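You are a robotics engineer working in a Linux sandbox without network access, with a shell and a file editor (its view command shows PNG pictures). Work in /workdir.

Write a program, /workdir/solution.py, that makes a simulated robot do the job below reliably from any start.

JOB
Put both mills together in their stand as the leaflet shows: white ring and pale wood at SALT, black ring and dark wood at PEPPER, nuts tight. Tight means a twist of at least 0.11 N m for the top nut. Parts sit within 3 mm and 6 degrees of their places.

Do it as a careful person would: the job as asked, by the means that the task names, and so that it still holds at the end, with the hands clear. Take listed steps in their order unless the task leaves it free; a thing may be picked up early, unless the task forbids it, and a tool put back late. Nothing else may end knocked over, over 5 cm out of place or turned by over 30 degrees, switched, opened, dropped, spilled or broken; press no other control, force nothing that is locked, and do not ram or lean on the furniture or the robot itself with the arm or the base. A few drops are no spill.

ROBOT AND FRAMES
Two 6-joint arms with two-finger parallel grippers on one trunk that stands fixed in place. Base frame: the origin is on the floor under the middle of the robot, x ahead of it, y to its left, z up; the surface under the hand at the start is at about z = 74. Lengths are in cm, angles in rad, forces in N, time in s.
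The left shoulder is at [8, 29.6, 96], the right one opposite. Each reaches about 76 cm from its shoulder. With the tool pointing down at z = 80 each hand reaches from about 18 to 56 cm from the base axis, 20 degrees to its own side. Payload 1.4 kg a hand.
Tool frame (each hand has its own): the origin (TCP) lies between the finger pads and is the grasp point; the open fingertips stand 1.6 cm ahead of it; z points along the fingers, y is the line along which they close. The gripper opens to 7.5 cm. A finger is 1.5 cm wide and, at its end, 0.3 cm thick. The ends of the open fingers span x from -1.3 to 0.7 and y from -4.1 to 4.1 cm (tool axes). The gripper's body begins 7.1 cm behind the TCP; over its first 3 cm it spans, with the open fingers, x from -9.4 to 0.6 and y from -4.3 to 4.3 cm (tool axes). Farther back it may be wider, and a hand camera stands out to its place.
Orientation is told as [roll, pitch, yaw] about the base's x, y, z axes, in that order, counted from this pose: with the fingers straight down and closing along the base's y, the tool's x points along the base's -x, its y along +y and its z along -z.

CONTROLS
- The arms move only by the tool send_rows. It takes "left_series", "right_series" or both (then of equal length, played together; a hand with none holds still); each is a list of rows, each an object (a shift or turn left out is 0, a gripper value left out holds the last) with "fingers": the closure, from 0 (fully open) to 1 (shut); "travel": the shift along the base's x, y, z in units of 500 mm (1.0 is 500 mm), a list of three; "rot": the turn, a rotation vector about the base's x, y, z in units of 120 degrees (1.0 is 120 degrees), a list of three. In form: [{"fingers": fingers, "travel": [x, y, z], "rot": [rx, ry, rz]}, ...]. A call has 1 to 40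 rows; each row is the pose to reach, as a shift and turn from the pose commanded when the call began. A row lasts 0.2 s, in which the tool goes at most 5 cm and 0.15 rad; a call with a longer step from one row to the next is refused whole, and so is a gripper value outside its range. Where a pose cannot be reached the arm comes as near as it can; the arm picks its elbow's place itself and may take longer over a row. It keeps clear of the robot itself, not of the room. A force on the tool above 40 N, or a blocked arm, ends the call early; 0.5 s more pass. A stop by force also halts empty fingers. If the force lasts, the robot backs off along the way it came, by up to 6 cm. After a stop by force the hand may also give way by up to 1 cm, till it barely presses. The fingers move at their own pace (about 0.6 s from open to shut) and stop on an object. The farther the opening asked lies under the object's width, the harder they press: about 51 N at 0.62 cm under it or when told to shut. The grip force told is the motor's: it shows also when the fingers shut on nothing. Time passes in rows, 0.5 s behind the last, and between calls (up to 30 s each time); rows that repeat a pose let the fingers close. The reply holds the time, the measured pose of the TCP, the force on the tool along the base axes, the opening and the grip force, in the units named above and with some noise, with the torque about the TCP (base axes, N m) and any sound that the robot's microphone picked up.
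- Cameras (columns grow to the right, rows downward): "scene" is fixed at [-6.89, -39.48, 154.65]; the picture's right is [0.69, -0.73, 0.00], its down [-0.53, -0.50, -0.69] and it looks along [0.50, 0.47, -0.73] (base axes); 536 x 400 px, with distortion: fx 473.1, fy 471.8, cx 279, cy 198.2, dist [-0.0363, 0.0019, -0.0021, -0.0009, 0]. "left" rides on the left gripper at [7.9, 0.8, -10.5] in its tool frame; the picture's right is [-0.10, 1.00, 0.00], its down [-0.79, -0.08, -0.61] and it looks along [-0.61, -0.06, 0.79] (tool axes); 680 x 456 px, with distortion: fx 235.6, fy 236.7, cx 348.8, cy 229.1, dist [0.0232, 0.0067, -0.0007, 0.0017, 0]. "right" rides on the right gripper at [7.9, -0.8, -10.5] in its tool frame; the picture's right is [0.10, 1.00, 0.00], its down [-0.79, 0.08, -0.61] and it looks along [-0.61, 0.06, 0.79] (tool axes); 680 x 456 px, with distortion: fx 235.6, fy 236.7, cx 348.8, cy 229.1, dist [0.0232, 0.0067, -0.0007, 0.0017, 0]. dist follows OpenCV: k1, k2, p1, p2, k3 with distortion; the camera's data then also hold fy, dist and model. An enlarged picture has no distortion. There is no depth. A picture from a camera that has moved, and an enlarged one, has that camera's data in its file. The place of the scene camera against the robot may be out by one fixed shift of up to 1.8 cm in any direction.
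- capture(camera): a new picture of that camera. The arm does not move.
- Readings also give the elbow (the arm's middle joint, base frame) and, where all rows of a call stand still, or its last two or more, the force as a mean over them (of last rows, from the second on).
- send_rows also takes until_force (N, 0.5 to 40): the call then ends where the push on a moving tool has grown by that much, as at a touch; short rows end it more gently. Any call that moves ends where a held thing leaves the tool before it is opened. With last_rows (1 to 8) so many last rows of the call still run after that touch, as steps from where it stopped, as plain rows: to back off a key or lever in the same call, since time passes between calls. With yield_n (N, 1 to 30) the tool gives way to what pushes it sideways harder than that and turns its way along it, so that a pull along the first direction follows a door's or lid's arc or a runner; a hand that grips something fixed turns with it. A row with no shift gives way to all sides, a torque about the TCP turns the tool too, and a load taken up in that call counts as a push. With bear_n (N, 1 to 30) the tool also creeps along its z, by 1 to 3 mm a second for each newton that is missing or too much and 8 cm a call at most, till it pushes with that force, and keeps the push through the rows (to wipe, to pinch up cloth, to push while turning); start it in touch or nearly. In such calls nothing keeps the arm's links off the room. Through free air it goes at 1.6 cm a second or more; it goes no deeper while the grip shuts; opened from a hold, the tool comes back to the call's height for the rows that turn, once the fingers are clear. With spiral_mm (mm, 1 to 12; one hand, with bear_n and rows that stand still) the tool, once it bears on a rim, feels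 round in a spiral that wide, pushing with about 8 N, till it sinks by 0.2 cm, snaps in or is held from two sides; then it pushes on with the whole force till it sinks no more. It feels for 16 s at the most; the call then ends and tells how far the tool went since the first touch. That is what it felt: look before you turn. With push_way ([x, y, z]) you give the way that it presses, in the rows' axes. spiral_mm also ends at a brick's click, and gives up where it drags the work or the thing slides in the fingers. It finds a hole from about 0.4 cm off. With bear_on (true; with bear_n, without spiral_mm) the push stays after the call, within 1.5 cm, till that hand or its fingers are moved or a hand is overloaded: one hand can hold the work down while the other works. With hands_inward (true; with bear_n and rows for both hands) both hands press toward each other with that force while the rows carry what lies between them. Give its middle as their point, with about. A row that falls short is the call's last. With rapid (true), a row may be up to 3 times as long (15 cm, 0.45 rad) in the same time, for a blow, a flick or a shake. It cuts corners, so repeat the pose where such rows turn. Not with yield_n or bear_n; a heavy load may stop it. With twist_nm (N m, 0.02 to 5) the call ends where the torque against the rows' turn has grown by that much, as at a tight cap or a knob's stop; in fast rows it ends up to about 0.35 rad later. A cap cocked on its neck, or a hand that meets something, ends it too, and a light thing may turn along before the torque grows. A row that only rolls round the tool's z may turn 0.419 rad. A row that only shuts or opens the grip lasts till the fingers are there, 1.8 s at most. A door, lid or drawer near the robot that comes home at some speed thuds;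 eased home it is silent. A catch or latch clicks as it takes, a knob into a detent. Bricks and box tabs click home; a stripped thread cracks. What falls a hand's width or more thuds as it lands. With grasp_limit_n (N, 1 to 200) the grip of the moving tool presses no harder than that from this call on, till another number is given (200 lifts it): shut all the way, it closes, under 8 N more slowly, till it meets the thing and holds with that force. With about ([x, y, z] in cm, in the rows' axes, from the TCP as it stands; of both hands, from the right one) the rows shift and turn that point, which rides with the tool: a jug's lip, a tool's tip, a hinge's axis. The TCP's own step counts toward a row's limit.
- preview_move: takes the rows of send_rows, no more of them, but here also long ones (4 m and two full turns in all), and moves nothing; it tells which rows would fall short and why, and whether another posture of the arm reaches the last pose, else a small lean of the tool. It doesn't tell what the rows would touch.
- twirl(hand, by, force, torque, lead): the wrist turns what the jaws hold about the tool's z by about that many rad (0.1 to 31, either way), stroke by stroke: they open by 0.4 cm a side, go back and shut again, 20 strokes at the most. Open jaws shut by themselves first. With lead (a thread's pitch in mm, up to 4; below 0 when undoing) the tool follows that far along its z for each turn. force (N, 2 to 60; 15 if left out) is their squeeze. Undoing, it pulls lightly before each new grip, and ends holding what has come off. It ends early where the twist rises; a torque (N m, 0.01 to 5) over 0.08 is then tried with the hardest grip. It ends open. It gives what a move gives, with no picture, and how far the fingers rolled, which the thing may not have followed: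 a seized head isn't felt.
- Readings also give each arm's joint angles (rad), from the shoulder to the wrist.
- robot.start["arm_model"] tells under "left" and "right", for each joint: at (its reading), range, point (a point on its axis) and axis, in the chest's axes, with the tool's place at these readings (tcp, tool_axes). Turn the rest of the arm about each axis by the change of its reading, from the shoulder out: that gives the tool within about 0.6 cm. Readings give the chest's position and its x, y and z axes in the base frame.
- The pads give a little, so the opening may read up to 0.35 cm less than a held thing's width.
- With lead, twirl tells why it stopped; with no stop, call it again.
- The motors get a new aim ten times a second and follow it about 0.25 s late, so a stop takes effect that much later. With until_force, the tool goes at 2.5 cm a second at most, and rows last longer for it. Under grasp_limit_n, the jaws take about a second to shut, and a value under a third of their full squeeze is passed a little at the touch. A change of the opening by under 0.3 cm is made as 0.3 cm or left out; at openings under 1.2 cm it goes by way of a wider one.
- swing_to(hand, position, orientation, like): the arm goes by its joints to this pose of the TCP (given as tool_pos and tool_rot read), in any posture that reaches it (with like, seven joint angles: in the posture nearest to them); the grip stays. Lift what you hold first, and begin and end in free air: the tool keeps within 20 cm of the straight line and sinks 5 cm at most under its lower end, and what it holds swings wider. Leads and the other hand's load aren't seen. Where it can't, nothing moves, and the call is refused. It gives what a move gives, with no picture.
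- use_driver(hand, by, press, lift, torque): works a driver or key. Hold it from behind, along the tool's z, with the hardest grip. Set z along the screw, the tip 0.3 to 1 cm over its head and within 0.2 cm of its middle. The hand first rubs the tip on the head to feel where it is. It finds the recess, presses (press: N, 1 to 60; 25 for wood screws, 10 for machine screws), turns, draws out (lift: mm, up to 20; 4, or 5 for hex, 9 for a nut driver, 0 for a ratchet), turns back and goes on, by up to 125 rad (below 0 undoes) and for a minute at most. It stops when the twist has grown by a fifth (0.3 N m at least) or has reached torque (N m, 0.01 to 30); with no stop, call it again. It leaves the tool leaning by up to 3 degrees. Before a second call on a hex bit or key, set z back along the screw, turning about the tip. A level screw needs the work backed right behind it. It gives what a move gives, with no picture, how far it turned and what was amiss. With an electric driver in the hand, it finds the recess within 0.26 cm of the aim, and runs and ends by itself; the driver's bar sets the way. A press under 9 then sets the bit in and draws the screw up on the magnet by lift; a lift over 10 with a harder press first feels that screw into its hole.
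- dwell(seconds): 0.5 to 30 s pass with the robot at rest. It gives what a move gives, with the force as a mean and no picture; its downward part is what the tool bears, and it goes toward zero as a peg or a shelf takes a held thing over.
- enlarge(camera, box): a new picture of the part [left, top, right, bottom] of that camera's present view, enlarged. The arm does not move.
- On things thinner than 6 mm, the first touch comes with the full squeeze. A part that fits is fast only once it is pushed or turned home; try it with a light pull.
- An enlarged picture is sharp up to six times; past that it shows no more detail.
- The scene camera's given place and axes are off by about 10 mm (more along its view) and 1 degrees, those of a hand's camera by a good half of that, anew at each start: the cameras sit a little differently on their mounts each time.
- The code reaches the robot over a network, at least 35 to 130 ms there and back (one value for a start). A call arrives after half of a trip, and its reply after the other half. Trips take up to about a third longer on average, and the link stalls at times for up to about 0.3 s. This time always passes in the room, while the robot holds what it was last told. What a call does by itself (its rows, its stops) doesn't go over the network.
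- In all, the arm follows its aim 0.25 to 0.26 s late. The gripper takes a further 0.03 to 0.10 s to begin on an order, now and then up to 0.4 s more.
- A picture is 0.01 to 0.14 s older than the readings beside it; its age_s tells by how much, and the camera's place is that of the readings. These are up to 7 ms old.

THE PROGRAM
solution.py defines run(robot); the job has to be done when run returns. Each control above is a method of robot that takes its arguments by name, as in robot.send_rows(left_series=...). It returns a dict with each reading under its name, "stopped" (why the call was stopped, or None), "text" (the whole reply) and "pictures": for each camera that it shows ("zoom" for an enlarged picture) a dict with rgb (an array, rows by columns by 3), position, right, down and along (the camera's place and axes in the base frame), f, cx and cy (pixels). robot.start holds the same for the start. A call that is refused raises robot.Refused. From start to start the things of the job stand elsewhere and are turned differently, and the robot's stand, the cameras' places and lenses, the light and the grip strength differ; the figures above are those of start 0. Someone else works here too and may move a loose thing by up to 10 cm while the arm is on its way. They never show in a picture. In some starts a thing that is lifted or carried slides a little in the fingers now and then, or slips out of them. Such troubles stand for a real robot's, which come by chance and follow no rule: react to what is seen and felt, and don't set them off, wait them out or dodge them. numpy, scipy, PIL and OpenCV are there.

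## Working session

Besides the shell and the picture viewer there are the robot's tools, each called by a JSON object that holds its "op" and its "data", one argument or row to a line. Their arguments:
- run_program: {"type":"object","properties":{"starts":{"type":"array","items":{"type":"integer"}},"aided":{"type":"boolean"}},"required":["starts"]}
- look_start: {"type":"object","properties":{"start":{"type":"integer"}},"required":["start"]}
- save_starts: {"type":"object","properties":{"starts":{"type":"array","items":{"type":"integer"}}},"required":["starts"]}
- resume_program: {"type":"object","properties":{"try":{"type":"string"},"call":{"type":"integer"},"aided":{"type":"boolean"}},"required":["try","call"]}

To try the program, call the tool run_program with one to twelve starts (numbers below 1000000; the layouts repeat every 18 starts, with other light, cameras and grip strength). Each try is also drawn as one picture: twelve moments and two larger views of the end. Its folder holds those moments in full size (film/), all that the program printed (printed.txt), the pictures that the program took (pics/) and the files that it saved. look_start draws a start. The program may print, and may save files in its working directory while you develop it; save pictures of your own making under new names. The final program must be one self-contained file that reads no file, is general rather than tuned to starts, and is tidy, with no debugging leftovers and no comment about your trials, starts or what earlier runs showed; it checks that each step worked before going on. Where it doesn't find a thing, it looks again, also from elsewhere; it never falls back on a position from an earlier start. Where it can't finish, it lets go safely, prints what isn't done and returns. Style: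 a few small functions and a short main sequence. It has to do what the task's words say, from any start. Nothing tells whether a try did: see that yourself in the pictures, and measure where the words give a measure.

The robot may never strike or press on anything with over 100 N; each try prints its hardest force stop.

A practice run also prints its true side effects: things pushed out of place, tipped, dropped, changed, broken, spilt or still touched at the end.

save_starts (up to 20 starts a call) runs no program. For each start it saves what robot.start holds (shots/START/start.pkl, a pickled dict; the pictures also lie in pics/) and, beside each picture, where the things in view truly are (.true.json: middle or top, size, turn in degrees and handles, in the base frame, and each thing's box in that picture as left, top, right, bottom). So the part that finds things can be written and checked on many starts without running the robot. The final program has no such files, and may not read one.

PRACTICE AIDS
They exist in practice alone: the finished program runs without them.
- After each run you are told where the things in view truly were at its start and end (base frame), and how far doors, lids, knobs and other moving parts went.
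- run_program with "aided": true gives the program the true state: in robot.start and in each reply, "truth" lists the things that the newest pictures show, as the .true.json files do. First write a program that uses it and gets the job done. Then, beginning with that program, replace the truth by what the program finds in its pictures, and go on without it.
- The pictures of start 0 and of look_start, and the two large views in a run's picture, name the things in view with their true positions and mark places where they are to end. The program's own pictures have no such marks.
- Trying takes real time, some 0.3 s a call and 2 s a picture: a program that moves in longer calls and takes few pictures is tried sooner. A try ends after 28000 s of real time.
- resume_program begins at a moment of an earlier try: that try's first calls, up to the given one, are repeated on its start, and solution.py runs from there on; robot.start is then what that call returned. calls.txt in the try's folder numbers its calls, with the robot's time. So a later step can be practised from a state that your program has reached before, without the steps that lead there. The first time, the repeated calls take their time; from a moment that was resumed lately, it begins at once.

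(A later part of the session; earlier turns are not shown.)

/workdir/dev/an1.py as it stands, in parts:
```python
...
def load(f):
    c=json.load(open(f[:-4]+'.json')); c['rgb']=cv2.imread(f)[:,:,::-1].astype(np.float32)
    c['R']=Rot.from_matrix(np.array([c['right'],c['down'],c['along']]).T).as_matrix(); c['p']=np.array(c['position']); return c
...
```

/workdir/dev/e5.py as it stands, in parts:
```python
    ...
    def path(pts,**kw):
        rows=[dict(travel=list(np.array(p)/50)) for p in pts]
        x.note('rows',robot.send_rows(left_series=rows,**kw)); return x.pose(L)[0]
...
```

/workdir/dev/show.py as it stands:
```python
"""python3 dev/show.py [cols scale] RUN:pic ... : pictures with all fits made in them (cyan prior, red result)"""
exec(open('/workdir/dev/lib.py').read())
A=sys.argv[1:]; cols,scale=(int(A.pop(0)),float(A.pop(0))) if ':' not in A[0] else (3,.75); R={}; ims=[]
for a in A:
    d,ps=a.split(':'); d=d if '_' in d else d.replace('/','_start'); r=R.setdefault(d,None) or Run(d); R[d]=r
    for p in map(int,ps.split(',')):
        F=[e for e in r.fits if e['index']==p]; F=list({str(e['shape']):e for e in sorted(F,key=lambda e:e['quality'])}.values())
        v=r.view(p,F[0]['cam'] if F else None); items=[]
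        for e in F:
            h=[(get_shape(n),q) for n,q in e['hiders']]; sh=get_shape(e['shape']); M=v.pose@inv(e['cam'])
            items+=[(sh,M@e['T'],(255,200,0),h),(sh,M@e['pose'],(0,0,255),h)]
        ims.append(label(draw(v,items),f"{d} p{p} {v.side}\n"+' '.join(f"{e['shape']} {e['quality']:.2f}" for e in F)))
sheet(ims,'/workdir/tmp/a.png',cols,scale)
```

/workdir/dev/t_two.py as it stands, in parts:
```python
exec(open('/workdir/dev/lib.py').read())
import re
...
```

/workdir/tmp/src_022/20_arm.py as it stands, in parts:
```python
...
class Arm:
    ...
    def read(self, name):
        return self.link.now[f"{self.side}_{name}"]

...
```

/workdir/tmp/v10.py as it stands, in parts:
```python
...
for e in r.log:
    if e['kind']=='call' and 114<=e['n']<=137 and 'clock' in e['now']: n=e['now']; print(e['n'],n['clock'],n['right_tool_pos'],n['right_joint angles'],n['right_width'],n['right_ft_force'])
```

```bash
cd /workdir && python3 dev/report.py 022 | sed -n '/start69/,$p' | cut -c1-220; n=$(grep -n "would not go home" runs/022_start69/log.txt | head -1 | cut -d: -f1); sed -n "$((n-24)),$((n+8))p" runs/022_start69/log.txt | cut -c1-200
```

```text
== 022_start69 yaw err 0.4 votes 3.23 | [1096 p418 2166.5] END real 2924 | picks 33 replans 15 gates 8 strokes 0 settlefail 1 | salt mill lacks: tightening. pepper mill lacks: nut, tightening.
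     [ 212 p 86  301.0] TEXT DROP ring from [29.4  10.85 77.55]
     [ 215 p 86  309.3] TROUBLE dropped on purpose @ ['add_part', 'put_in', 'put_in', 'go', 'try_to_go', 'travel', 'follow', 'drive']
     [ 269 p115  401.5]     b [114] RING round 2 q [0.2] d [ 0.58  1.71 -0.73] turn 89 all [0.07, 0.06, 0.2]
     [ 269 p115  401.5] TROUBLE the ring is not where it was @ ['add_part', 'pick_up']
     [ 527 p188  760.5] TROUBLE the head would not go home @ ['add_part', 'put_in', 'put_in', 'push_home']
     [ 634 p230  938.3] STOPPED send_rows stopped in row 4 (right hand): the held thing left the tool; the commanded pose is now the measured one
     [ 634 p230  938.3] TROUBLE the right arm was stopped (stopped in row 4 (right hand): the held thing left the tool; the commanded pose is now the measured one) @ ['add_part', 'pick_up', 'lift', 'move', 'follow', 'dri
     [ 688 p259 1026.8]     b [258] NUT round 2 q [0.86] d [0.3  0.19 0.07] turn 180 all [0.47, 0.47, 0.86]
     [ 704 p264 1074.6] TEXT DROP nut from [67.4  34.03 80.45]
     [ 707 p264 1083.1] TROUBLE dropped on purpose @ ['add_part', 'put_in', 'put_in', 'go', 'try_to_go', 'travel', 'follow', 'drive']
     [ 761 p293 1174.2]     b [292] NUT round 2 q [0.86] d [0.25 0.12 0.04] turn 180 all [0.46, 0.46, 0.86]
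     [ 766 p294 1208.3]     b [293] NUT round 2 q [0.82] d [0.19 0.22 0.02] turn 180 all [0.48, 0.49, 0.82]
     [ 832 p312 1469.4]     b [311] NUT round 2 q [0.69] d [ 0.02 -0.07 -0.11] turn 11 all [0.52, 0.56, 0.69]
     [ 833 p312 1477.7] TEXT right hand out of reach, approached as far as the arm can: row 14 (row 14: joint 4 at its end (1 is at the shoulder); short by 0.1 cm and 0.052 rad)
     [ 834 p312 1478.5] TEXT right hand out of reach, approached as far as the arm can: row 1 (row 1: joint 4 at its end (1 is at the shoulder); short by 0.3 cm and 0.14 rad)
     [ 835 p312 1479.2] TEXT right hand out of reach, approached as far as the arm can: row 1 (row 1: joint 4 at its end (1 is at the shoulder); short by 0.3 cm and 0.14 rad)
     [ 836 p312 1480.0] TEXT right hand out of reach, approached as far as the arm can: row 1 (row 1: joint 4 at its end (1 is at the shoulder); short by 0.3 cm and 0.14 rad)
     [ 837 p312 1480.8] TEXT right hand out of reach, approached as far as the arm can: row 1 (row 1: joint 4 at its end (1 is at the shoulder); short by 0.3 cm and 0.14 rad)
     [ 838 p312 1481.6] TEXT right hand out of reach, approached as far as the arm can: row 1 (row 1: joint 4 at its end (1 is at the shoulder); short by 0.3 cm and 0.14 rad)
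     [ 839 p312 1482.3] TEXT right hand out of reach, approached as far as the arm can: row 1 (row 1: joint 4 at its end (1 is at the shoulder); short by 0.3 cm and 0.14 rad)
     [ 840 p312 1483.1] TEXT right hand out of reach, approached as far as the arm can: row 1 (row 1: joint 4 at its end (1 is at the shoulder); short by 0.3 cm and 0.14 rad)
     [ 841 p312 1483.9] TEXT right hand out of reach, approached as far as the arm can: row 1 (row 1: joint 4 at its end (1 is at the shoulder); short by 0.3 cm and 0.14 rad)
     [ 842 p312 1484.7] TEXT right hand out of reach, approached as far as the arm can: row 1 (row 1: joint 4 at its end (1 is at the shoulder); short by 0.3 cm and 0.14 rad)
     [ 843 p312 1485.5] TEXT right hand out of reach, approached as far as the arm can: row 1 (row 1: joint 4 at its end (1 is at the shoulder); short by 0.3 cm and 0.14 rad)
     [ 844 p312 1487.4] STOPPED send_rows stopped in row 1 (right hand): the force on the tool passed its limit at 40 N (the readings are from after the stop); the commanded pose is now the measured one
     [ 844 p312 1487.4] TROUBLE the right arm was stopped (stopped in row 1 (right hand): the force on the tool passed its limit at 40 N (the readings are from after the stop); the commanded pose is now the measured one)
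     [ 898 p341 1582.3]     b [340] NUT round 2 q [0.76] d [0.07 0.29 0.2 ] turn 89 all [0.53, 0.52, 0.76]
     [ 903 p342 1603.7]     b [341] NUT round 2 q [0.85] d [0.09 0.21 0.23] turn 94 all [0.39, 0.39, 0.85]
     [ 915 p345 1691.5]     b [344] NUT round 2 q [0.7] d [-0.16 -0.02 -0.  ] turn 175 all [0.39, 0.57, 0.7]
     [ 935 p351 1796.4]     b [350] NUT round 2 q [0.71] d [ 0.01 -0.07 -0.09] turn 12 all [0.55, 0.54, 0.71]
     [ 945 p351 1810.0] STOPPED send_rows stopped in row 1 (right hand): the force on the tool passed its limit at 43 N (the readings are from after the stop); the commanded pose is now the measured one
     [ 945 p351 1810.0] TROUBLE the right arm was stopped (stopped in row 1 (right hand): the force on the tool passed its limit at 43 N (the readings are from after the stop); the commanded pose is now the measured one)
     [1000 p380 1906.7]     b [379] NUT round 2 q [0.77] d [0.11 0.31 0.2 ] turn 89 all [0.49, 0.5, 0.77]
     [1005 p381 1928.4]     b [380] NUT round 2 q [0.82] d [0.02 0.23 0.24] turn 94 all [0.46, 0.45, 0.82]
     [1017 p384 2016.4]     b [383] NUT round 2 q [0.64] d [ 0.13 -0.28 -0.65] turn 86 all [0.51, 0.52, 0.64]
     [1028 p388 2053.2]     b [387] NUT round 2 q [0.7] d [ 0.04 -0.08 -0.12] turn 12 all [0.54, 0.56, 0.7]
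     [1038 p388 2067.7] STOPPED send_rows stopped in row 1 (right hand): the force on the tool passed its limit at 40 N (the readings are from after the stop); the commanded pose is now the measured one
     [1038 p388 2067.7] TROUBLE the right arm was stopped (stopped in row 1 (right hand): the force on the tool passed its limit at 40 N (the readings are from after the stop); the commanded pose is now the measured one)
     [1095 p418 2160.5] TROUBLE the nut is not on its spindle @ ['screw_on', 'gap_under_nut']
[ 470 p178  691.0]   in      head foot [55.98  2.46 89.92] ax [0.6 0.7] | err [0.13 0.   0.02] z 89.9 tilt 1 yaw 45.0 | w 4.99 F [-1  0  0]
[ 473 p178  695.2]    lower 3 above 0.01 off [0.1  0.02]
[ 478 p180  698.9]     m [178, 179] HEAD q[0.79 0.93] d[ 0.04 -0.01  0.14]
[ 478 p180  698.9]   sits True head foot [56.06  2.52 85.  ] ax [0. 0.] | err [0.08 0.04 0.  ] z 85.0 tilt 0 yaw 45.0
[ 478 p180  698.9]   put_in True
[ 478 p180  698.9] PICK head left [49.57 18.15 73.91] angle 38.0 score 5.6 to None
[ 482 p181  710.5]     b [180] HEAD round 0 q [0.93] d [ 0.07 -0.    0.  ] turn 0 all [0.93, 0.93]
[ 484 p182  712.6]     b [181] HEAD round 0 q [0.84] d [-0.01  0.01  0.02] turn 0 all [0.84, 0.84]
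[ 486 p183  713.9]     b [182] HEAD round 0 q [0.83] d [-0.03  0.01 -0.01] turn 0 all [0.83, 0.83]
[ 488 p184  715.3]     b [183] HEAD round 0 q [0.79] d [-0.01  0.01  0.01] turn 0 all [0.79, 0.8]
[ 488 p184  715.3]   locate 0.79 head foot [49.58 18.17 73.94] ax [ 0.2 -0.1] | err [ 0.    0.09 -0.06] z 74.0 tilt 0 yaw -55.0
[ 492 p185  720.2]     b [184] HEAD round 0 q [0.91] d [0.06 0.14 0.  ] turn 0 all [0.91, 0.91]
[ 492 p185  720.2]   grip    head foot [49.35 18.36 76.22] ax [ 0.5 -0.3] | err [-0.01  0.07  0.02] z 76.2 tilt 1 yaw -55.0 | w 5.11 F [ 0  0 -2]
[ 492 p185  720.2] PUT head pepper [44.35  3.85 76.  ]
[ 494 p185  730.4]    watch True right [34.14 -6.52 96.79]
[ 495 p186  730.4]     b [185] HEAD round 0 q [0.94] d [-0.01  0.   -0.  ] turn 0 all [0.94, 0.94]
[ 495 p186  730.4]   grip    head foot [44.22  3.92 91.97] ax [ 0.7 -0.4] | err [ 0.07  0.13 -0.03] z 91.9 tilt 1 yaw -69.0 | w 5.11 F [0 0 0]
[ 499 p188  732.3]     m [186, 187] HEAD q[0.96 0.94] d[ 0.01 -0.01 -0.01] SPINDLE q[0.87 0.9 ] d[0.12 0.09 0.01] BARREL q[0.91 0.97] d[0.04 0.05 0.04]
[ 499 p188  732.3]    gate [44.45  3.97 90.41] from socket [0.1  0.12]
[ 508 p188  740.5]   in      head foot [44.45  4.05 89.7 ] ax [ 0.7 -0.4] | err [ 0.    0.05 -0.  ] z 89.7 tilt 1 yaw -69.0 | w 5.11 F [-2  1  0]
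[ 510 p188  743.2]    lower 2 above 4.31 off [ 1.18 -0.68]
[ 516 p188  749.3]    lower 2 above 4.31 off [ 1.11 -0.59]
[ 520 p188  753.9]    lower 2 above 4.28 off [ 0.92 -0.56]
[ 523 p188  757.4]    lower 2 above 4.31 off [ 0.98 -0.7 ]
[ 527 p188  760.5] TROUBLE the head would not go home @ ['add_part', 'put_in', 'put_in', 'push_home']
[ 532 p188  769.2]    lower 3 above 0.23 off [ 0.43 -0.44]
[ 535 p188  772.8]   set down
[ 575 p212  820.3]     m [190, 191, 203, 192] STAND q[0.99 0.99 0.96 0.99] d[-0.01  0.03 -0.  ]
[ 577 p212  827.8]    watch True left [54.83 13.12 92.7 ]
[ 580 p213  838.4]    watch True right [ 52.79 -10.83  92.53]
[ 581 p214  838.4]     m [212, 213] HEAD q[0.87 0.92] d[ 0.12  0.04 -0.03]
[ 581 p214  838.4]   sits True head foot [55.87  2.52 85.  ] ax [0. 0.] | err [-0.11  0.04  0.  ] z 85.0 tilt 0 yaw 45.0
[ 581 p214  838.4] STOCK salt 4 -> 4
```

```bash
cd /workdir && cat dev/calls.py; python3 dev/calls.py 022/69 499 528 left | cut -c1-170; grep -h "lower" runs/02[012]_start*/log.txt | awk '{for(i=1;i<=NF;i++) if($i=="above" && $(i+1)>0.9) print}' | wc -l
```

```text
"""python3 dev/calls.py RUN first last side : readings of calls"""
import pickle,sys,numpy as np
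np.set_printoptions(precision=3,suppress=True,linewidth=200)
L=pickle.load(open(f"/workdir/runs/{sys.argv[1].replace('/','_start')}/log.pkl",'rb')); s=sys.argv[4]
for e in L:
    if e['kind']=='call' and int(sys.argv[2])<=e['n']<=int(sys.argv[3]):
        n=e['now']; print(e['n'],e['control'][:4],''.join(x[0] for x in e['side']),n.get('clock'),*[np.array(n[f'{s}_{k}']) for k in ('tool_pos','joint angles','ft_force','width') if f'{s}_{k}' in n],n['stopped'] or '')
499 enla  None 
500 send l 733.8 [44.79  3.92 93.1 ] [0.585 0.365 0.    1.67  0.469 1.559 0.028] [-2.9  2.4 -0.8] 5.11 
501 send l 734.6 [44.8   3.92 93.1 ] [0.585 0.365 0.    1.67  0.469 1.559 0.028] [-2.5  0.8 -1.2] 5.11 
502 send l 735.4 [44.8   3.93 93.11] [0.585 0.365 0.    1.67  0.469 1.559 0.026] [-0.5  0.4 -0.4] 5.11 
503 send l 736.2 [44.81  3.93 93.11] [0.585 0.365 0.    1.67  0.469 1.559 0.026] [-1.8  0.2 -0.9] 5.11 
504 send l 737.0 [44.81  3.93 93.11] [0.585 0.365 0.    1.67  0.469 1.559 0.026] [-1.8  0.8 -1.2] 5.11 
505 send l 737.7 [44.82  3.93 93.12] [0.585 0.365 0.    1.67  0.469 1.559 0.026] [-0.8  0.  -0.1] 5.11 
506 send l 738.5 [44.82  3.93 93.12] [0.585 0.365 0.    1.67  0.469 1.559 0.026] [-1.3  0.5 -1.8] 5.11 
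507 send l 739.3 [44.83  3.93 93.12] [0.585 0.365 0.    1.67  0.469 1.559 0.026] [-2.   0.8 -1.6] 5.11 
508 send l 740.5 [44.86  4.02 91.8 ] [0.581 0.398 0.    1.665 0.473 1.557 0.026] [-2.2  0.6 -0.4] 5.11 
509 send l 741.9 [45.6   3.53 91.4 ] [0.581 0.4   0.    1.702 0.382 1.555 0.026] [ 1.8 -1.5  2.5] 5.11 
510 send l 743.2 [45.9   3.3  91.36] [0.583 0.4   0.    1.712 0.353 1.557 0.024] [ 0.1 -1.2  4.3] 5.11 
511 send l 744.2 [44.75  4.06 91.73] [0.583 0.384 0.    1.693 0.443 1.555 0.024] [ 0.6 -0.9 -1. ] 5.11 
512 send l 745.0 [44.8   3.89 91.99] [0.586 0.382 0.    1.689 0.443 1.559 0.024] [-0.3  0.6 -0.5] 5.11 
513 send l 745.8 [44.76  3.87 91.71] [0.585 0.389 0.    1.688 0.445 1.557 0.024] [-4.3  3.4 -1.8] 5.11 
514 send l 746.6 [44.73  3.86 91.84] [0.585 0.387 0.    1.684 0.45  1.553 0.024] [-1.2 -0.6 -2. ] 5.11 
515 send l 748.0 [45.42  3.44 91.35] [0.586 0.398 0.    1.703 0.386 1.559 0.024] [-0.9  1.   4.6] 5.11 
516 send l 749.3 [45.76  3.28 91.36] [0.585 0.398 0.    1.712 0.358 1.557 0.021] [ 0.2 -0.1  4.3] 5.11 
517 send l 750.3 [44.71  3.92 91.77] [0.585 0.387 0.    1.686 0.449 1.553 0.023] [-0.3  0.2 -2.4] 5.11 
518 send l 751.1 [44.83  3.88 91.79] [0.585 0.389 0.    1.686 0.445 1.553 0.023] [-0.3  0.6 -0.1] 5.11 
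519 send l 752.5 [45.35  3.53 91.37] [0.586 0.396 0.    1.707 0.387 1.559 0.024] [-2.1  2.2  3.4] 5.11 
520 send l 753.9 [45.55  3.26 91.33] [0.588 0.398 0.    1.712 0.365 1.559 0.024] [ 0.4 -0.6  4. ] 5.11 
521 send l 754.6 [44.71  3.86 91.79] [0.586 0.391 0.    1.677 0.459 1.557 0.023] [ 0.4 -1.  -3.2] 5.11 
522 send l 756.0 [45.4   3.5  91.37] [0.585 0.398 0.    1.703 0.387 1.557 0.023] [ 0.7 -0.2  3. ] 5.11 
523 send l 757.4 [45.7   3.27 91.36] [0.586 0.398 0.    1.714 0.358 1.557 0.023] [0.7 0.1 5.3] 5.11 
524 send l 758.2 [44.64  4.06 91.69] [0.583 0.387 0.    1.686 0.456 1.555 0.023] [-1.6  0.1 -2.3] 5.11 
525 send l 759.0 [44.95  3.79 92.15] [0.585 0.389 0.    1.669 0.459 1.557 0.023] [-1.5  2.2 -0.9] 5.11 
526 send l 759.8 [44.87  3.75 92.1 ] [0.586 0.389 0.    1.67  0.459 1.557 0.023] [ 0.3 -0.4  0.3] 5.11 
527 send l 760.5 [44.78  3.91 91.88] [0.585 0.389 0.    1.677 0.456 1.555 0.023] [ 1.3 -0.3  1.5] 5.11 
528 send l 762.0 [44.92  3.82 94.61] [0.583 0.37  0.    1.597 0.553 1.553 0.023] [-0.3  0.1 -2.4] 5.11 
13
```

```bash
cd /workdir && grep -H -B1 "sits .* nut" runs/02[012]_start*/log.txt | grep -v "^--" | paste - - | sed -E 's/runs\/([0-9]+)_start([0-9]+)\/log.txt.\[ *([0-9]+).* NUT (q\[[^]]*\]).*sits (\w+).*err (\[[^]]*\]).*/\1\/\2 \3 \4 \5 \6/' | awk '{print}' | sort -t'[' -k2,2 | head -40
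```

```text
runs/022_start59/log.txt-[ 510 p190  744.9]     m [188, 189] NUT q[0.95 0.  ] d[-0.05 -0.03 -1.64]	runs/022_start59/log.txt:[ 510 p190  744.9]   sits False nut foot [51.43  4.48 87.76] ax [ 0.2 -0.3]
runs/022_start59/log.txt-[ 553 p202  854.7]     m [201] NUT q[0.85] d[0.06 0.12 0.09]	runs/022_start59/log.txt:[ 553 p202  854.7]   sits True nut foot [51.48  4.52 89.99] ax [-0.1 -0.3]
022/62 714 q[0.   0.67] True [-0.04 -0.13  1.16]
022/62 768 q[0.   0.89] True [ 0.   -0.06 -0.09]
022/62 851 q[0.   0.89] True [ 0.   -0.06 -0.09]
021/39 830 q[0. 0.] False [11.41 -2.34  0.  ]
022/62 719 q[0. 0.] False [ 8.78 -7.64  0.  ]
022/62 773 q[0.38 0.39] False [ 8.78 -7.64  0.  ]
022/62 913 q[0.45 0.56] False [ 8.78 -7.63  0.1 ]
022/62 1087 q[0.48 0.  ] False [ 8.78 -7.64  0.  ]
022/62 856 q[0.48 0.63] False [ 8.79 -7.75  1.1 ]
022/62 1030 q[0.5  0.62] False [ 8.79 -7.76  0.99]
022/62 970 q[0.51 0.  ] False [ 8.78 -7.64  0.  ]
022/57 482 q[0.57 0.7 ] True [  6.83 -16.    14.88]
021/39 773 q[0.58 0.75] True [11.44 -2.5   1.12]
022/69 990 q[0.59 0.39] False [ 23.37 -39.65  16.52]
022/57 539 q[0.61 0.  ] False [  6.96 -16.18  14.96]
022/69 752 q[0.67 0.1 ] False [ 5.82 19.43 16.72]
022/69 1083 q[0.68 0.65] True [ 23.48 -39.68  14.86]
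020/1 556 q[0.72] True [-0.01  0.13  0.06]
022/69 888 q[0.76 0.53] False [ 23.52 -39.59  16.46]
020/11 858 q[0.76 0.87] True [-0.01 -0.04 -0.12]
020/17 420 q[0.77] True [-0.05 -0.11 -0.13]
021/53 572 q[0.78] True [-0.11  0.05  0.01]
022/56 678 q[0.78] True [ 0.05 -0.15 -0.11]
022/66 609 q[0.78] True [ 0.04  0.03 -0.03]
022/59 853 q[0.79 0.98] True [-0.06 -0.01 -0.06]
020/11 513 q[0.79 0.99] True [-0.06 -0.08 -0.12]
020/2 410 q[0.79] True [ 0.2  -0.05 -0.1 ]
022/66 908 q[0.81 0.91] True [ 0.1  -0.02 -0.04]
020/12 408 q[0.81] True [ 0.1   0.1  -0.12]
020/16 499 q[0.81] True [-0.05  0.14 -0.01]
022/59 990 q[0.82 0.98] True [-0.02 -0.01 -0.05]
021/41 970 q[0.82] True [ 0.01  0.09 -0.04]
022/56 835 q[0.82] True [-0.01 -0.09 -0.11]
020/17 577 q[0.83] True [ 0.13 -0.16  0.  ]
021/41 800 q[0.83] True [ 0.03 -0.01 -0.  ]
021/53 727 q[0.83] True [ 0.06 -0.06  0.15]
022/64 877 q[0.83] True [-0.    0.02 -0.08]
022/66 763 q[0.83] True [ 0.2   0.04 -0.11]
```

```bash
cd /workdir && grep -H "lower" runs/02[012]_start*/log.txt | awk '{for(i=1;i<=NF;i++) if($i=="above" && $(i+1)>0.9) print}' | cut -c1-110; grep "NUT q\[0.   0.67\]\|NUT q\[0.   0.89\]" runs/022_start62/log.txt | head -2 | cut -c1-90; grep "NUT q\[0.68 0.65" runs/022_start69/log.txt | cut -c1-90; grep "NUT q\[0.58 0.75" runs/021_start39/log.txt | cut -c1-90
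```

```text
runs/020_start6/log.txt:[ 383 p127  532.5]    lower 2 above 4.23 off [ 1.   -0.42]
runs/020_start9/log.txt:[ 434 p141  619.3]    lower 2 above 4.37 off [ 1.25 -0.61]
runs/020_start9/log.txt:[ 438 p141  624.1]    lower 2 above 4.33 off [ 1.22 -0.68]
runs/020_start9/log.txt:[ 441 p141  627.9]    lower 2 above 4.33 off [ 1.25 -0.68]
runs/022_start57/log.txt:[ 358 p120  485.6]    lower 2 above 4.35 off [ 1.29 -0.28]
runs/022_start57/log.txt:[ 362 p120  490.0]    lower 2 above 4.31 off [ 1.19 -0.3 ]
runs/022_start57/log.txt:[ 365 p120  493.9]    lower 2 above 4.30 off [ 1.04 -0.18]
runs/022_start57/log.txt:[ 399 p129  563.7]    lower 2 above 4.32 off [ 1.31 -0.36]
runs/022_start57/log.txt:[ 407 p129  571.3]    lower 2 above 4.28 off [ 0.83 -0.1 ]
runs/022_start69/log.txt:[ 510 p188  743.2]    lower 2 above 4.31 off [ 1.18 -0.68]
runs/022_start69/log.txt:[ 516 p188  749.3]    lower 2 above 4.31 off [ 1.11 -0.59]
runs/022_start69/log.txt:[ 520 p188  753.9]    lower 2 above 4.28 off [ 0.92 -0.56]
runs/022_start69/log.txt:[ 523 p188  757.4]    lower 2 above 4.31 off [ 0.98 -0.7 ]
[ 714 p227 1151.8]     m [225, 226] NUT q[0.   0.67] d[-0.04 -0.08  1.16]
[ 768 p256 1245.5]     m [254, 255] NUT q[0.   0.89] d[-0.   -0.   -0.09]
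[1083 p414 2129.3]     m [412, 413] NUT q[0.68 0.65] d[ 0.18 -0.02 -0.34]
[ 773 p260 1236.2]     m [258, 259] NUT q[0.58 0.75] d[ 0.03 -0.16  1.12]
```

```bash
cd /workdir && awk '/DROP head/{f=1} f' runs/021_start42/log.txt | grep " b \[" | head -5 | cut -c1-100; python3 dev/show.py 3 0.66 022/62:225,226 022/69:412,413 022/57:160,161
```

```text
[ 471 p183  737.3]     b [182] HEAD round 0 q [0.89] d [-0.12  0.08  0.  ] turn 1 all [0.89, 0.89]
[ 473 p184  739.6]     b [183] HEAD round 0 q [0.9] d [-0.02 -0.03  0.04] turn 0 all [0.9, 0.9]
[ 475 p185  740.8]     b [184] HEAD round 0 q [0.86] d [-0.04 -0.04 -0.02] turn 2 all [0.86, 0.86]
[ 477 p186  742.2]     b [185] HEAD round 0 q [0.9] d [-0.   -0.01  0.03] turn 0 all [0.9, 0.9]
[ 481 p187  747.0]     b [186] HEAD round 0 q [0.92] d [ 0.17 -0.14 -0.01] turn 2 all [0.92, 0.93]
```

View /workdir/tmp/a.png

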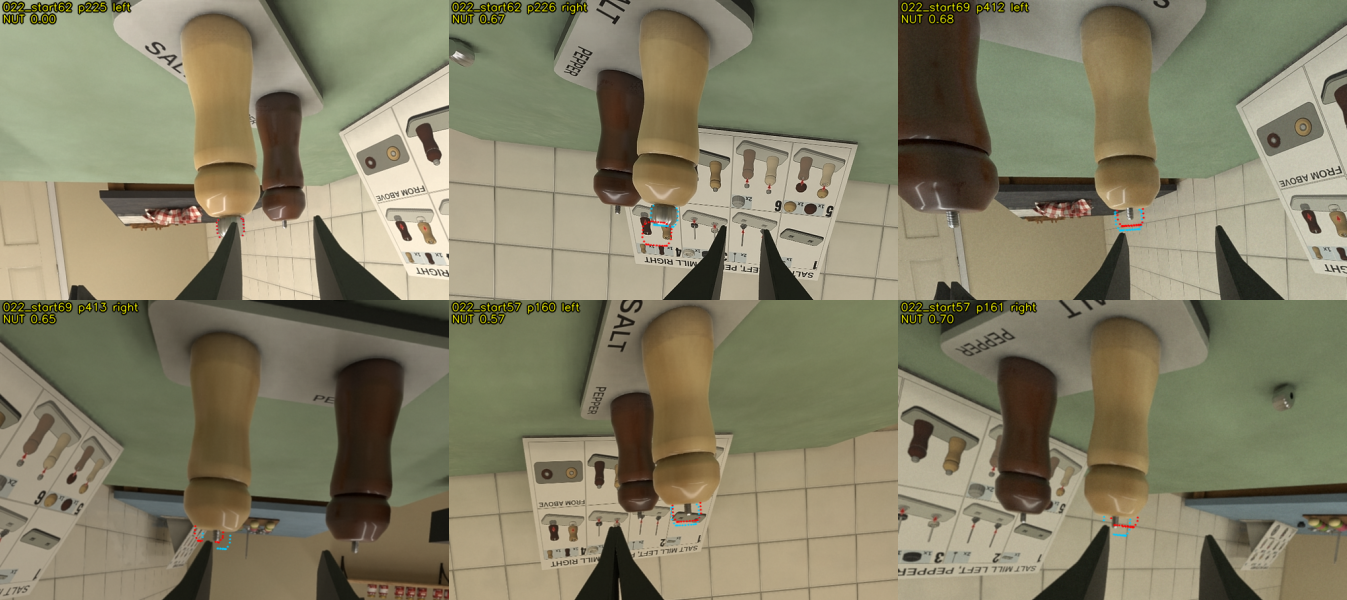

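```bash
cd /workdir && python3 - <<'E'
import cv2,glob,os,numpy as np
fs=[f for f in sorted(glob.glob('runs/021_start42/pics/*.png'),key=lambda f:int(os.path.basename(f).split('_')[0])) if not os.path.basename(f).startswith('000')]
cv2.imwrite('tmp/a.png',np.hstack([cv2.imread(fs[i]) for i in (182,185)]))
E
grep -c . runs/022_start5[49]/log.txt; awk '/DROP head/{f=1} f' runs/022_start59/log.txt | grep " b \[\|PICK" | head -4 | cut -c1-120;  awk '/DROP head/{f=1} f' runs/022_start66/log.txt | grep " b \[\|PICK" | head -4 | cut -c1-120
```

```text
runs/022_start54/log.txt:361
runs/022_start59/log.txt:451
[ 376 p139  545.2] PICK head left [62.99  9.55 73.97] angle 38.0 score 4.7 to None
[ 380 p140  559.6]     b [139] HEAD round 0 q [0.97] d [ 0.1  -0.14  0.03] turn 0 all [0.97, 0.97]
[ 382 p141  561.7]     b [140] HEAD round 0 q [0.92] d [-0.07  0.08  0.03] turn 0 all [0.92, 0.92]
[ 384 p142  563.0]     b [141] HEAD round 0 q [0.87] d [-0.03  0.03  0.01] turn 0 all [0.87, 0.87]
[ 521 p196  819.8] PICK head left [49.57 32.56 73.96] angle 38.0 score 5.6 to None
[ 524 p197  826.9]     b [196] HEAD round 2 q [0.89] d [0.07 0.08 0.04] turn 180 all [0.48, 0.49, 0.89]
[ 525 p197  832.8] PICK head left [49.65 32.65 78.4 ] angle 128.0 score 4.3 to [28.67 52.33 76.54]
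[ 528 p198  856.8]     b [197] HEAD round 0 q [0.9] d [ 0.03 -0.07 -0.01] turn 0 all [0.9, 0.9]
```

View /workdir/tmp/a.png

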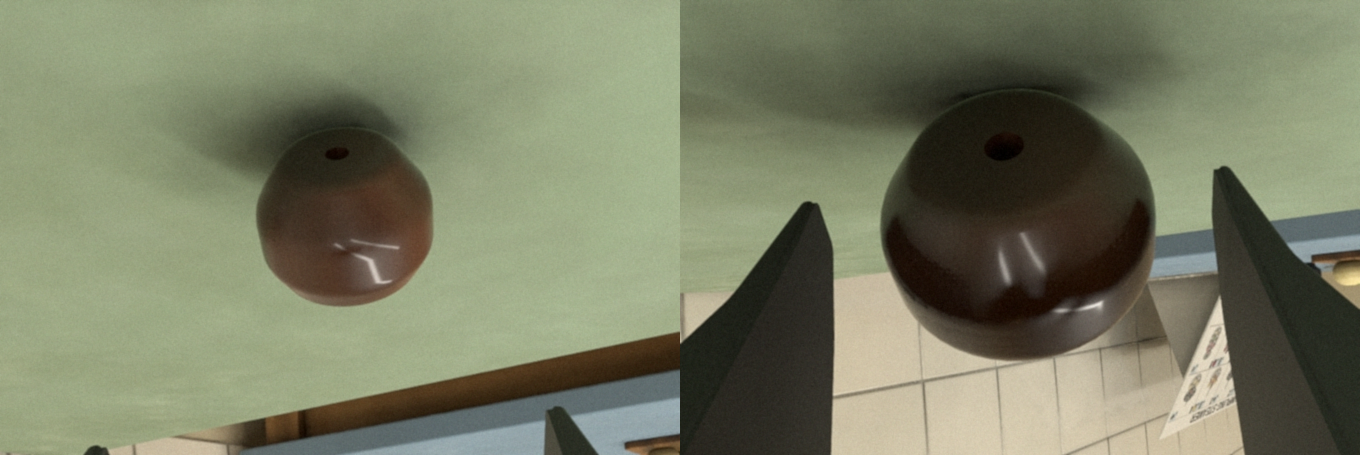

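```bash
cd /workdir && python3 - <<'E'
import cv2,glob,os,numpy as np
fs=[f for f in sorted(glob.glob('runs/022_start66/pics/*.png'),key=lambda f:int(os.path.basename(f).split('_')[0])) if not os.path.basename(f).startswith('000')]
cv2.imwrite('tmp/a.png',np.hstack([(255*(cv2.imread(fs[i])/255.)**.6).astype(np.uint8) for i in (196,197)]))
E
```

```text
(no output)
```

View /workdir/tmp/a.png

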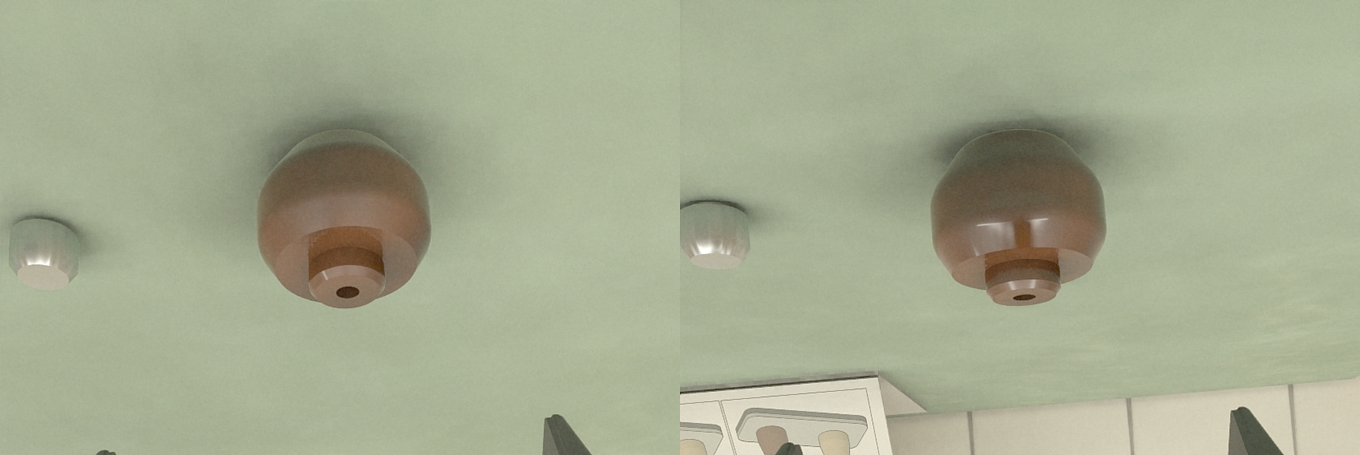

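```bash
cd /workdir && cat > tmp/heads.py <<'E'
exec(open('/workdir/dev/lib.py').read())
import re
rows=[]
for d in sorted(glob.glob('/workdir/runs/02[012]_start*')):
    L=open(d+'/log.txt').read().split('\n'); log=None
    for i,l in enumerate(L):
        if '  in      head' in l:
            if log is None: log={e['n']:e for e in pickle.load(open(d+'/log.pkl','rb')) if e['kind']=='call'}
            n=int(l[1:5]); side=log[n]['side'][0].split('_')[0]
            caught=float(re.search(r'above (\S+)',L[i+1])[1])>1 if 'lower' in L[i+1] else None
            q=[np.array(log[k]['now'][side+'_joint angles']) for k in (n-1,n,n+1) if side+'_joint angles' in log[k]['now']]
            g=[x for x in L[i-4:i] if '   gate' in x][-1]
            rows.append((caught,d[-11:].replace('_start','/'),side[0],re.search(r'foot \[\S*\s*\S+\s+\S+\s+(\S+)\]|$',l)[0][-7:],re.search(r'ax (\[.*?\])',l)[1],re.search(r'err (\[.*?\])',l)[1],'tilt',re.search(r'tilt (\d+)',l)[1],'q',q[1][[1,3,4,5,6]],'dq',((q[2]-q[1])[[0,1,3,4]]*1000).round(),re.search(r'from socket (.*)',g)[1]))
for r in rows:
    if r[0]: print(*r)
for r in [r for r in rows if not r[0]][::3]: print(*r)
print(len(rows))
E
python3 tmp/heads.py
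```

```text
Traceback (most recent call last):
  File "/workdir/tmp/heads.py", line 13, in <module>
    rows.append((caught,d[-11:].replace('_start','/'),side[0],re.search(r'foot \[\S*\s*\S+\s+\S+\s+(\S+)\]|$',l)[0][-7:],re.search(r'ax (\[.*?\])',l)[1],re.search(r'err (\[.*?\])',l)[1],'tilt',re.search(r'tilt (\d+)',l)[1],'q',q[1][[1,3,4,5,6]],'dq',((q[2]-q[1])[[0,1,3,4]]*1000).round(),re.search(r'from socket (.*)',g)[1]))
                                                                                                                                                                                                                                                            ~^^^
IndexError: list index out of range
```

```bash
cd /workdir && sed -i 's/for k in (n-1,n,n+1) if side+._joint angles. in log\[k\]\[.now.\]\]/for k in (n,n,n+1)]/' tmp/heads.py && python3 tmp/heads.py
```

```text
True /020/6 l  89.94] [ 0.4 -0. ] [-0.07 -0.03 -0.06] tilt 0 q [ 0.71  1.22  0.42  1.66 -0.01] dq [  0.   2.  39. -58.] [-0.03 -0.02]
True /020/9 l  [ 0.5 -0.5] [ 0.09 -0.1   0.  ] tilt 1 q [0.56 1.43 0.52 1.5  0.01] dq [  0.   2.  37. -90.] [ 0.12 -0.1 ]
True 022/57 l  89.72] [ 0.6 -0. ] [-0.09 -0.06  0.02] tilt 1 q [0.31 1.79 0.39 1.61 0.03] dq [  3.   4.  33. -84.] [-0.01  0.01]
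True 022/57 l  [ 0.8 -0.2] [-0.05 -0.13  0.  ] tilt 1 q [ 0.78  1.08  0.65  1.09 -0.57] dq [ -2.  -4.  52. -91.] [-0.02 -0.04]
True 022/69 l  [ 0.7 -0.4] [ 0.    0.05 -0.  ] tilt 1 q [0.4  1.67 0.47 1.56 0.03] dq [  0.   2.  37. -91.] [0.1  0.12]
False /020/1 r  89.72] [0.5 0.4] [-0.02  0.05 -0.08] tilt 1 q [0.59 1.36 0.51 1.6  0.02] dq [  0.   4.  55. -72.] [ 0.03 -0.07]
False 020/11 l  89.65] [ 0.9 -0.3] [ 0.02 -0.05 -0.05] tilt 1 q [ 0.62  1.32  0.49  1.51 -0.04] dq [  0.   5.  63. -78.] [ 0.05 -0.05]
False 020/13 r  90.06] [0.3 0. ] [-0.03 -0.07 -0.04] tilt 0 q [0.25 1.86 0.42 1.54 0.01] dq [  0.   8.  38. -63.] [ 0.02 -0.04]
False 020/16 l  89.53] [ 0.5 -0.4] [-0.05  0.01 -0.07] tilt 1 q [ 0.88  0.98  0.41  1.53 -0.05] dq [ -2.   0.  73. -84.] [0.08 0.11]
False /020/2 l  89.99] [ 0.3 -0.4] [ 0.03 -0.09 -0.01] tilt 0 q [-0.06  2.2   0.34  1.51 -0.03] dq [ -1.  19.  47. -71.] [0.03 0.03]
False 020/22 l  89.83] [ 0.6 -0.4] [ 0.13  0.01 -0.07] tilt 1 q [0.76 1.15 0.43 1.68 0.16] dq [  2.   0.  58. -72.] [0.03 0.06]
False /020/6 r  89.57] [0.7 0.8] [ 0.03 -0.14 -0.03] tilt 1 q [0.57 1.4  0.47 1.55 0.02] dq [  0.   2.  68. -82.] [ 0.11 -0.05]
False 021/39 l  [ 0.7 -0.3] [0.02 0.07 0.  ] tilt 1 q [ 0.79  1.09  0.63  1.09 -0.57] dq [ -2.   0.  68. -80.] [0.06 0.02]
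False 021/42 r  89.67] [0.6 0.5] [-0.1  -0.02 -0.03] tilt 1 q [0.56 1.41 0.47 1.53 0.01] dq [  2.   4.  61. -78.] [-0.06 -0.02]
False 021/53 r  89.92] [0.6 0.5] [ 0.01 -0.01  0.02] tilt 1 q [0.26 1.81 0.44 1.47 0.01] dq [  4.   3.  61. -78.] [-0.01  0.05]
False 022/56 l  89.84] [ 0.5 -0.3] [ 0.08 -0.18 -0.06] tilt 1 q [ 0.35  1.72  0.42  1.43 -0.13] dq [ -2.  12.  42. -56.] [ 0.01 -0.05]
False 022/59 l  89.68] [ 0.8 -1. ] [ 0.03 -0.02 -0.03] tilt 1 q [ 0.56  1.42  0.5   1.51 -0.04] dq [  0.   0.  72. -91.] [-0.06 -0.05]
False 022/60 l  90.06] [ 0.5 -0.2] [-0.19 -0.12 -0.04] tilt 1 q [ 0.71  1.22  0.42  1.65 -0.01] dq [  0.   3.  52. -66.] [0.02 0.  ]
False 022/62 l  89.71] [ 0.7 -0.4] [ 0.03  0.01 -0.09] tilt 1 q [ 0.44  1.6   0.41  1.54 -0.04] dq [  0.   2.  63. -84.] [-0.07 -0.12]
False 022/64 l  89.76] [ 0.9 -0.3] [ 0.06 -0.02 -0.04] tilt 1 q [0.45 1.58 0.45 1.5  0.01] dq [  0.   6.  58. -78.] [0.07 0.12]
False 022/69 r  89.92] [0.6 0.7] [0.13 0.   0.02] tilt 1 q [0.74 1.17 0.41 1.63 0.02] dq [  0.  -2.  82. -98.] [ 0.19 -0.  ]
52
```

```bash
cd /workdir && wc -l src/*.py && ls
```

```text
   129 src/10_geom.py
   211 src/20_arm.py
   185 src/25_shapes.py
   213 src/30_vision.py
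    96 src/40_calib.py
   127 src/50_plan.py
    77 src/60_parts.py
   129 src/70_bench.py
   189 src/74_survey.py
   158 src/78_choose.py
   167 src/80_handle.py
   184 src/84_mill.py
    69 src/86_fetch.py
   120 src/90_main.py
  2054 total
__pycache__
build.sh
dev
mk.sh
mont.py
pics
runs
shots
solution.py
src
start0
tmp
```

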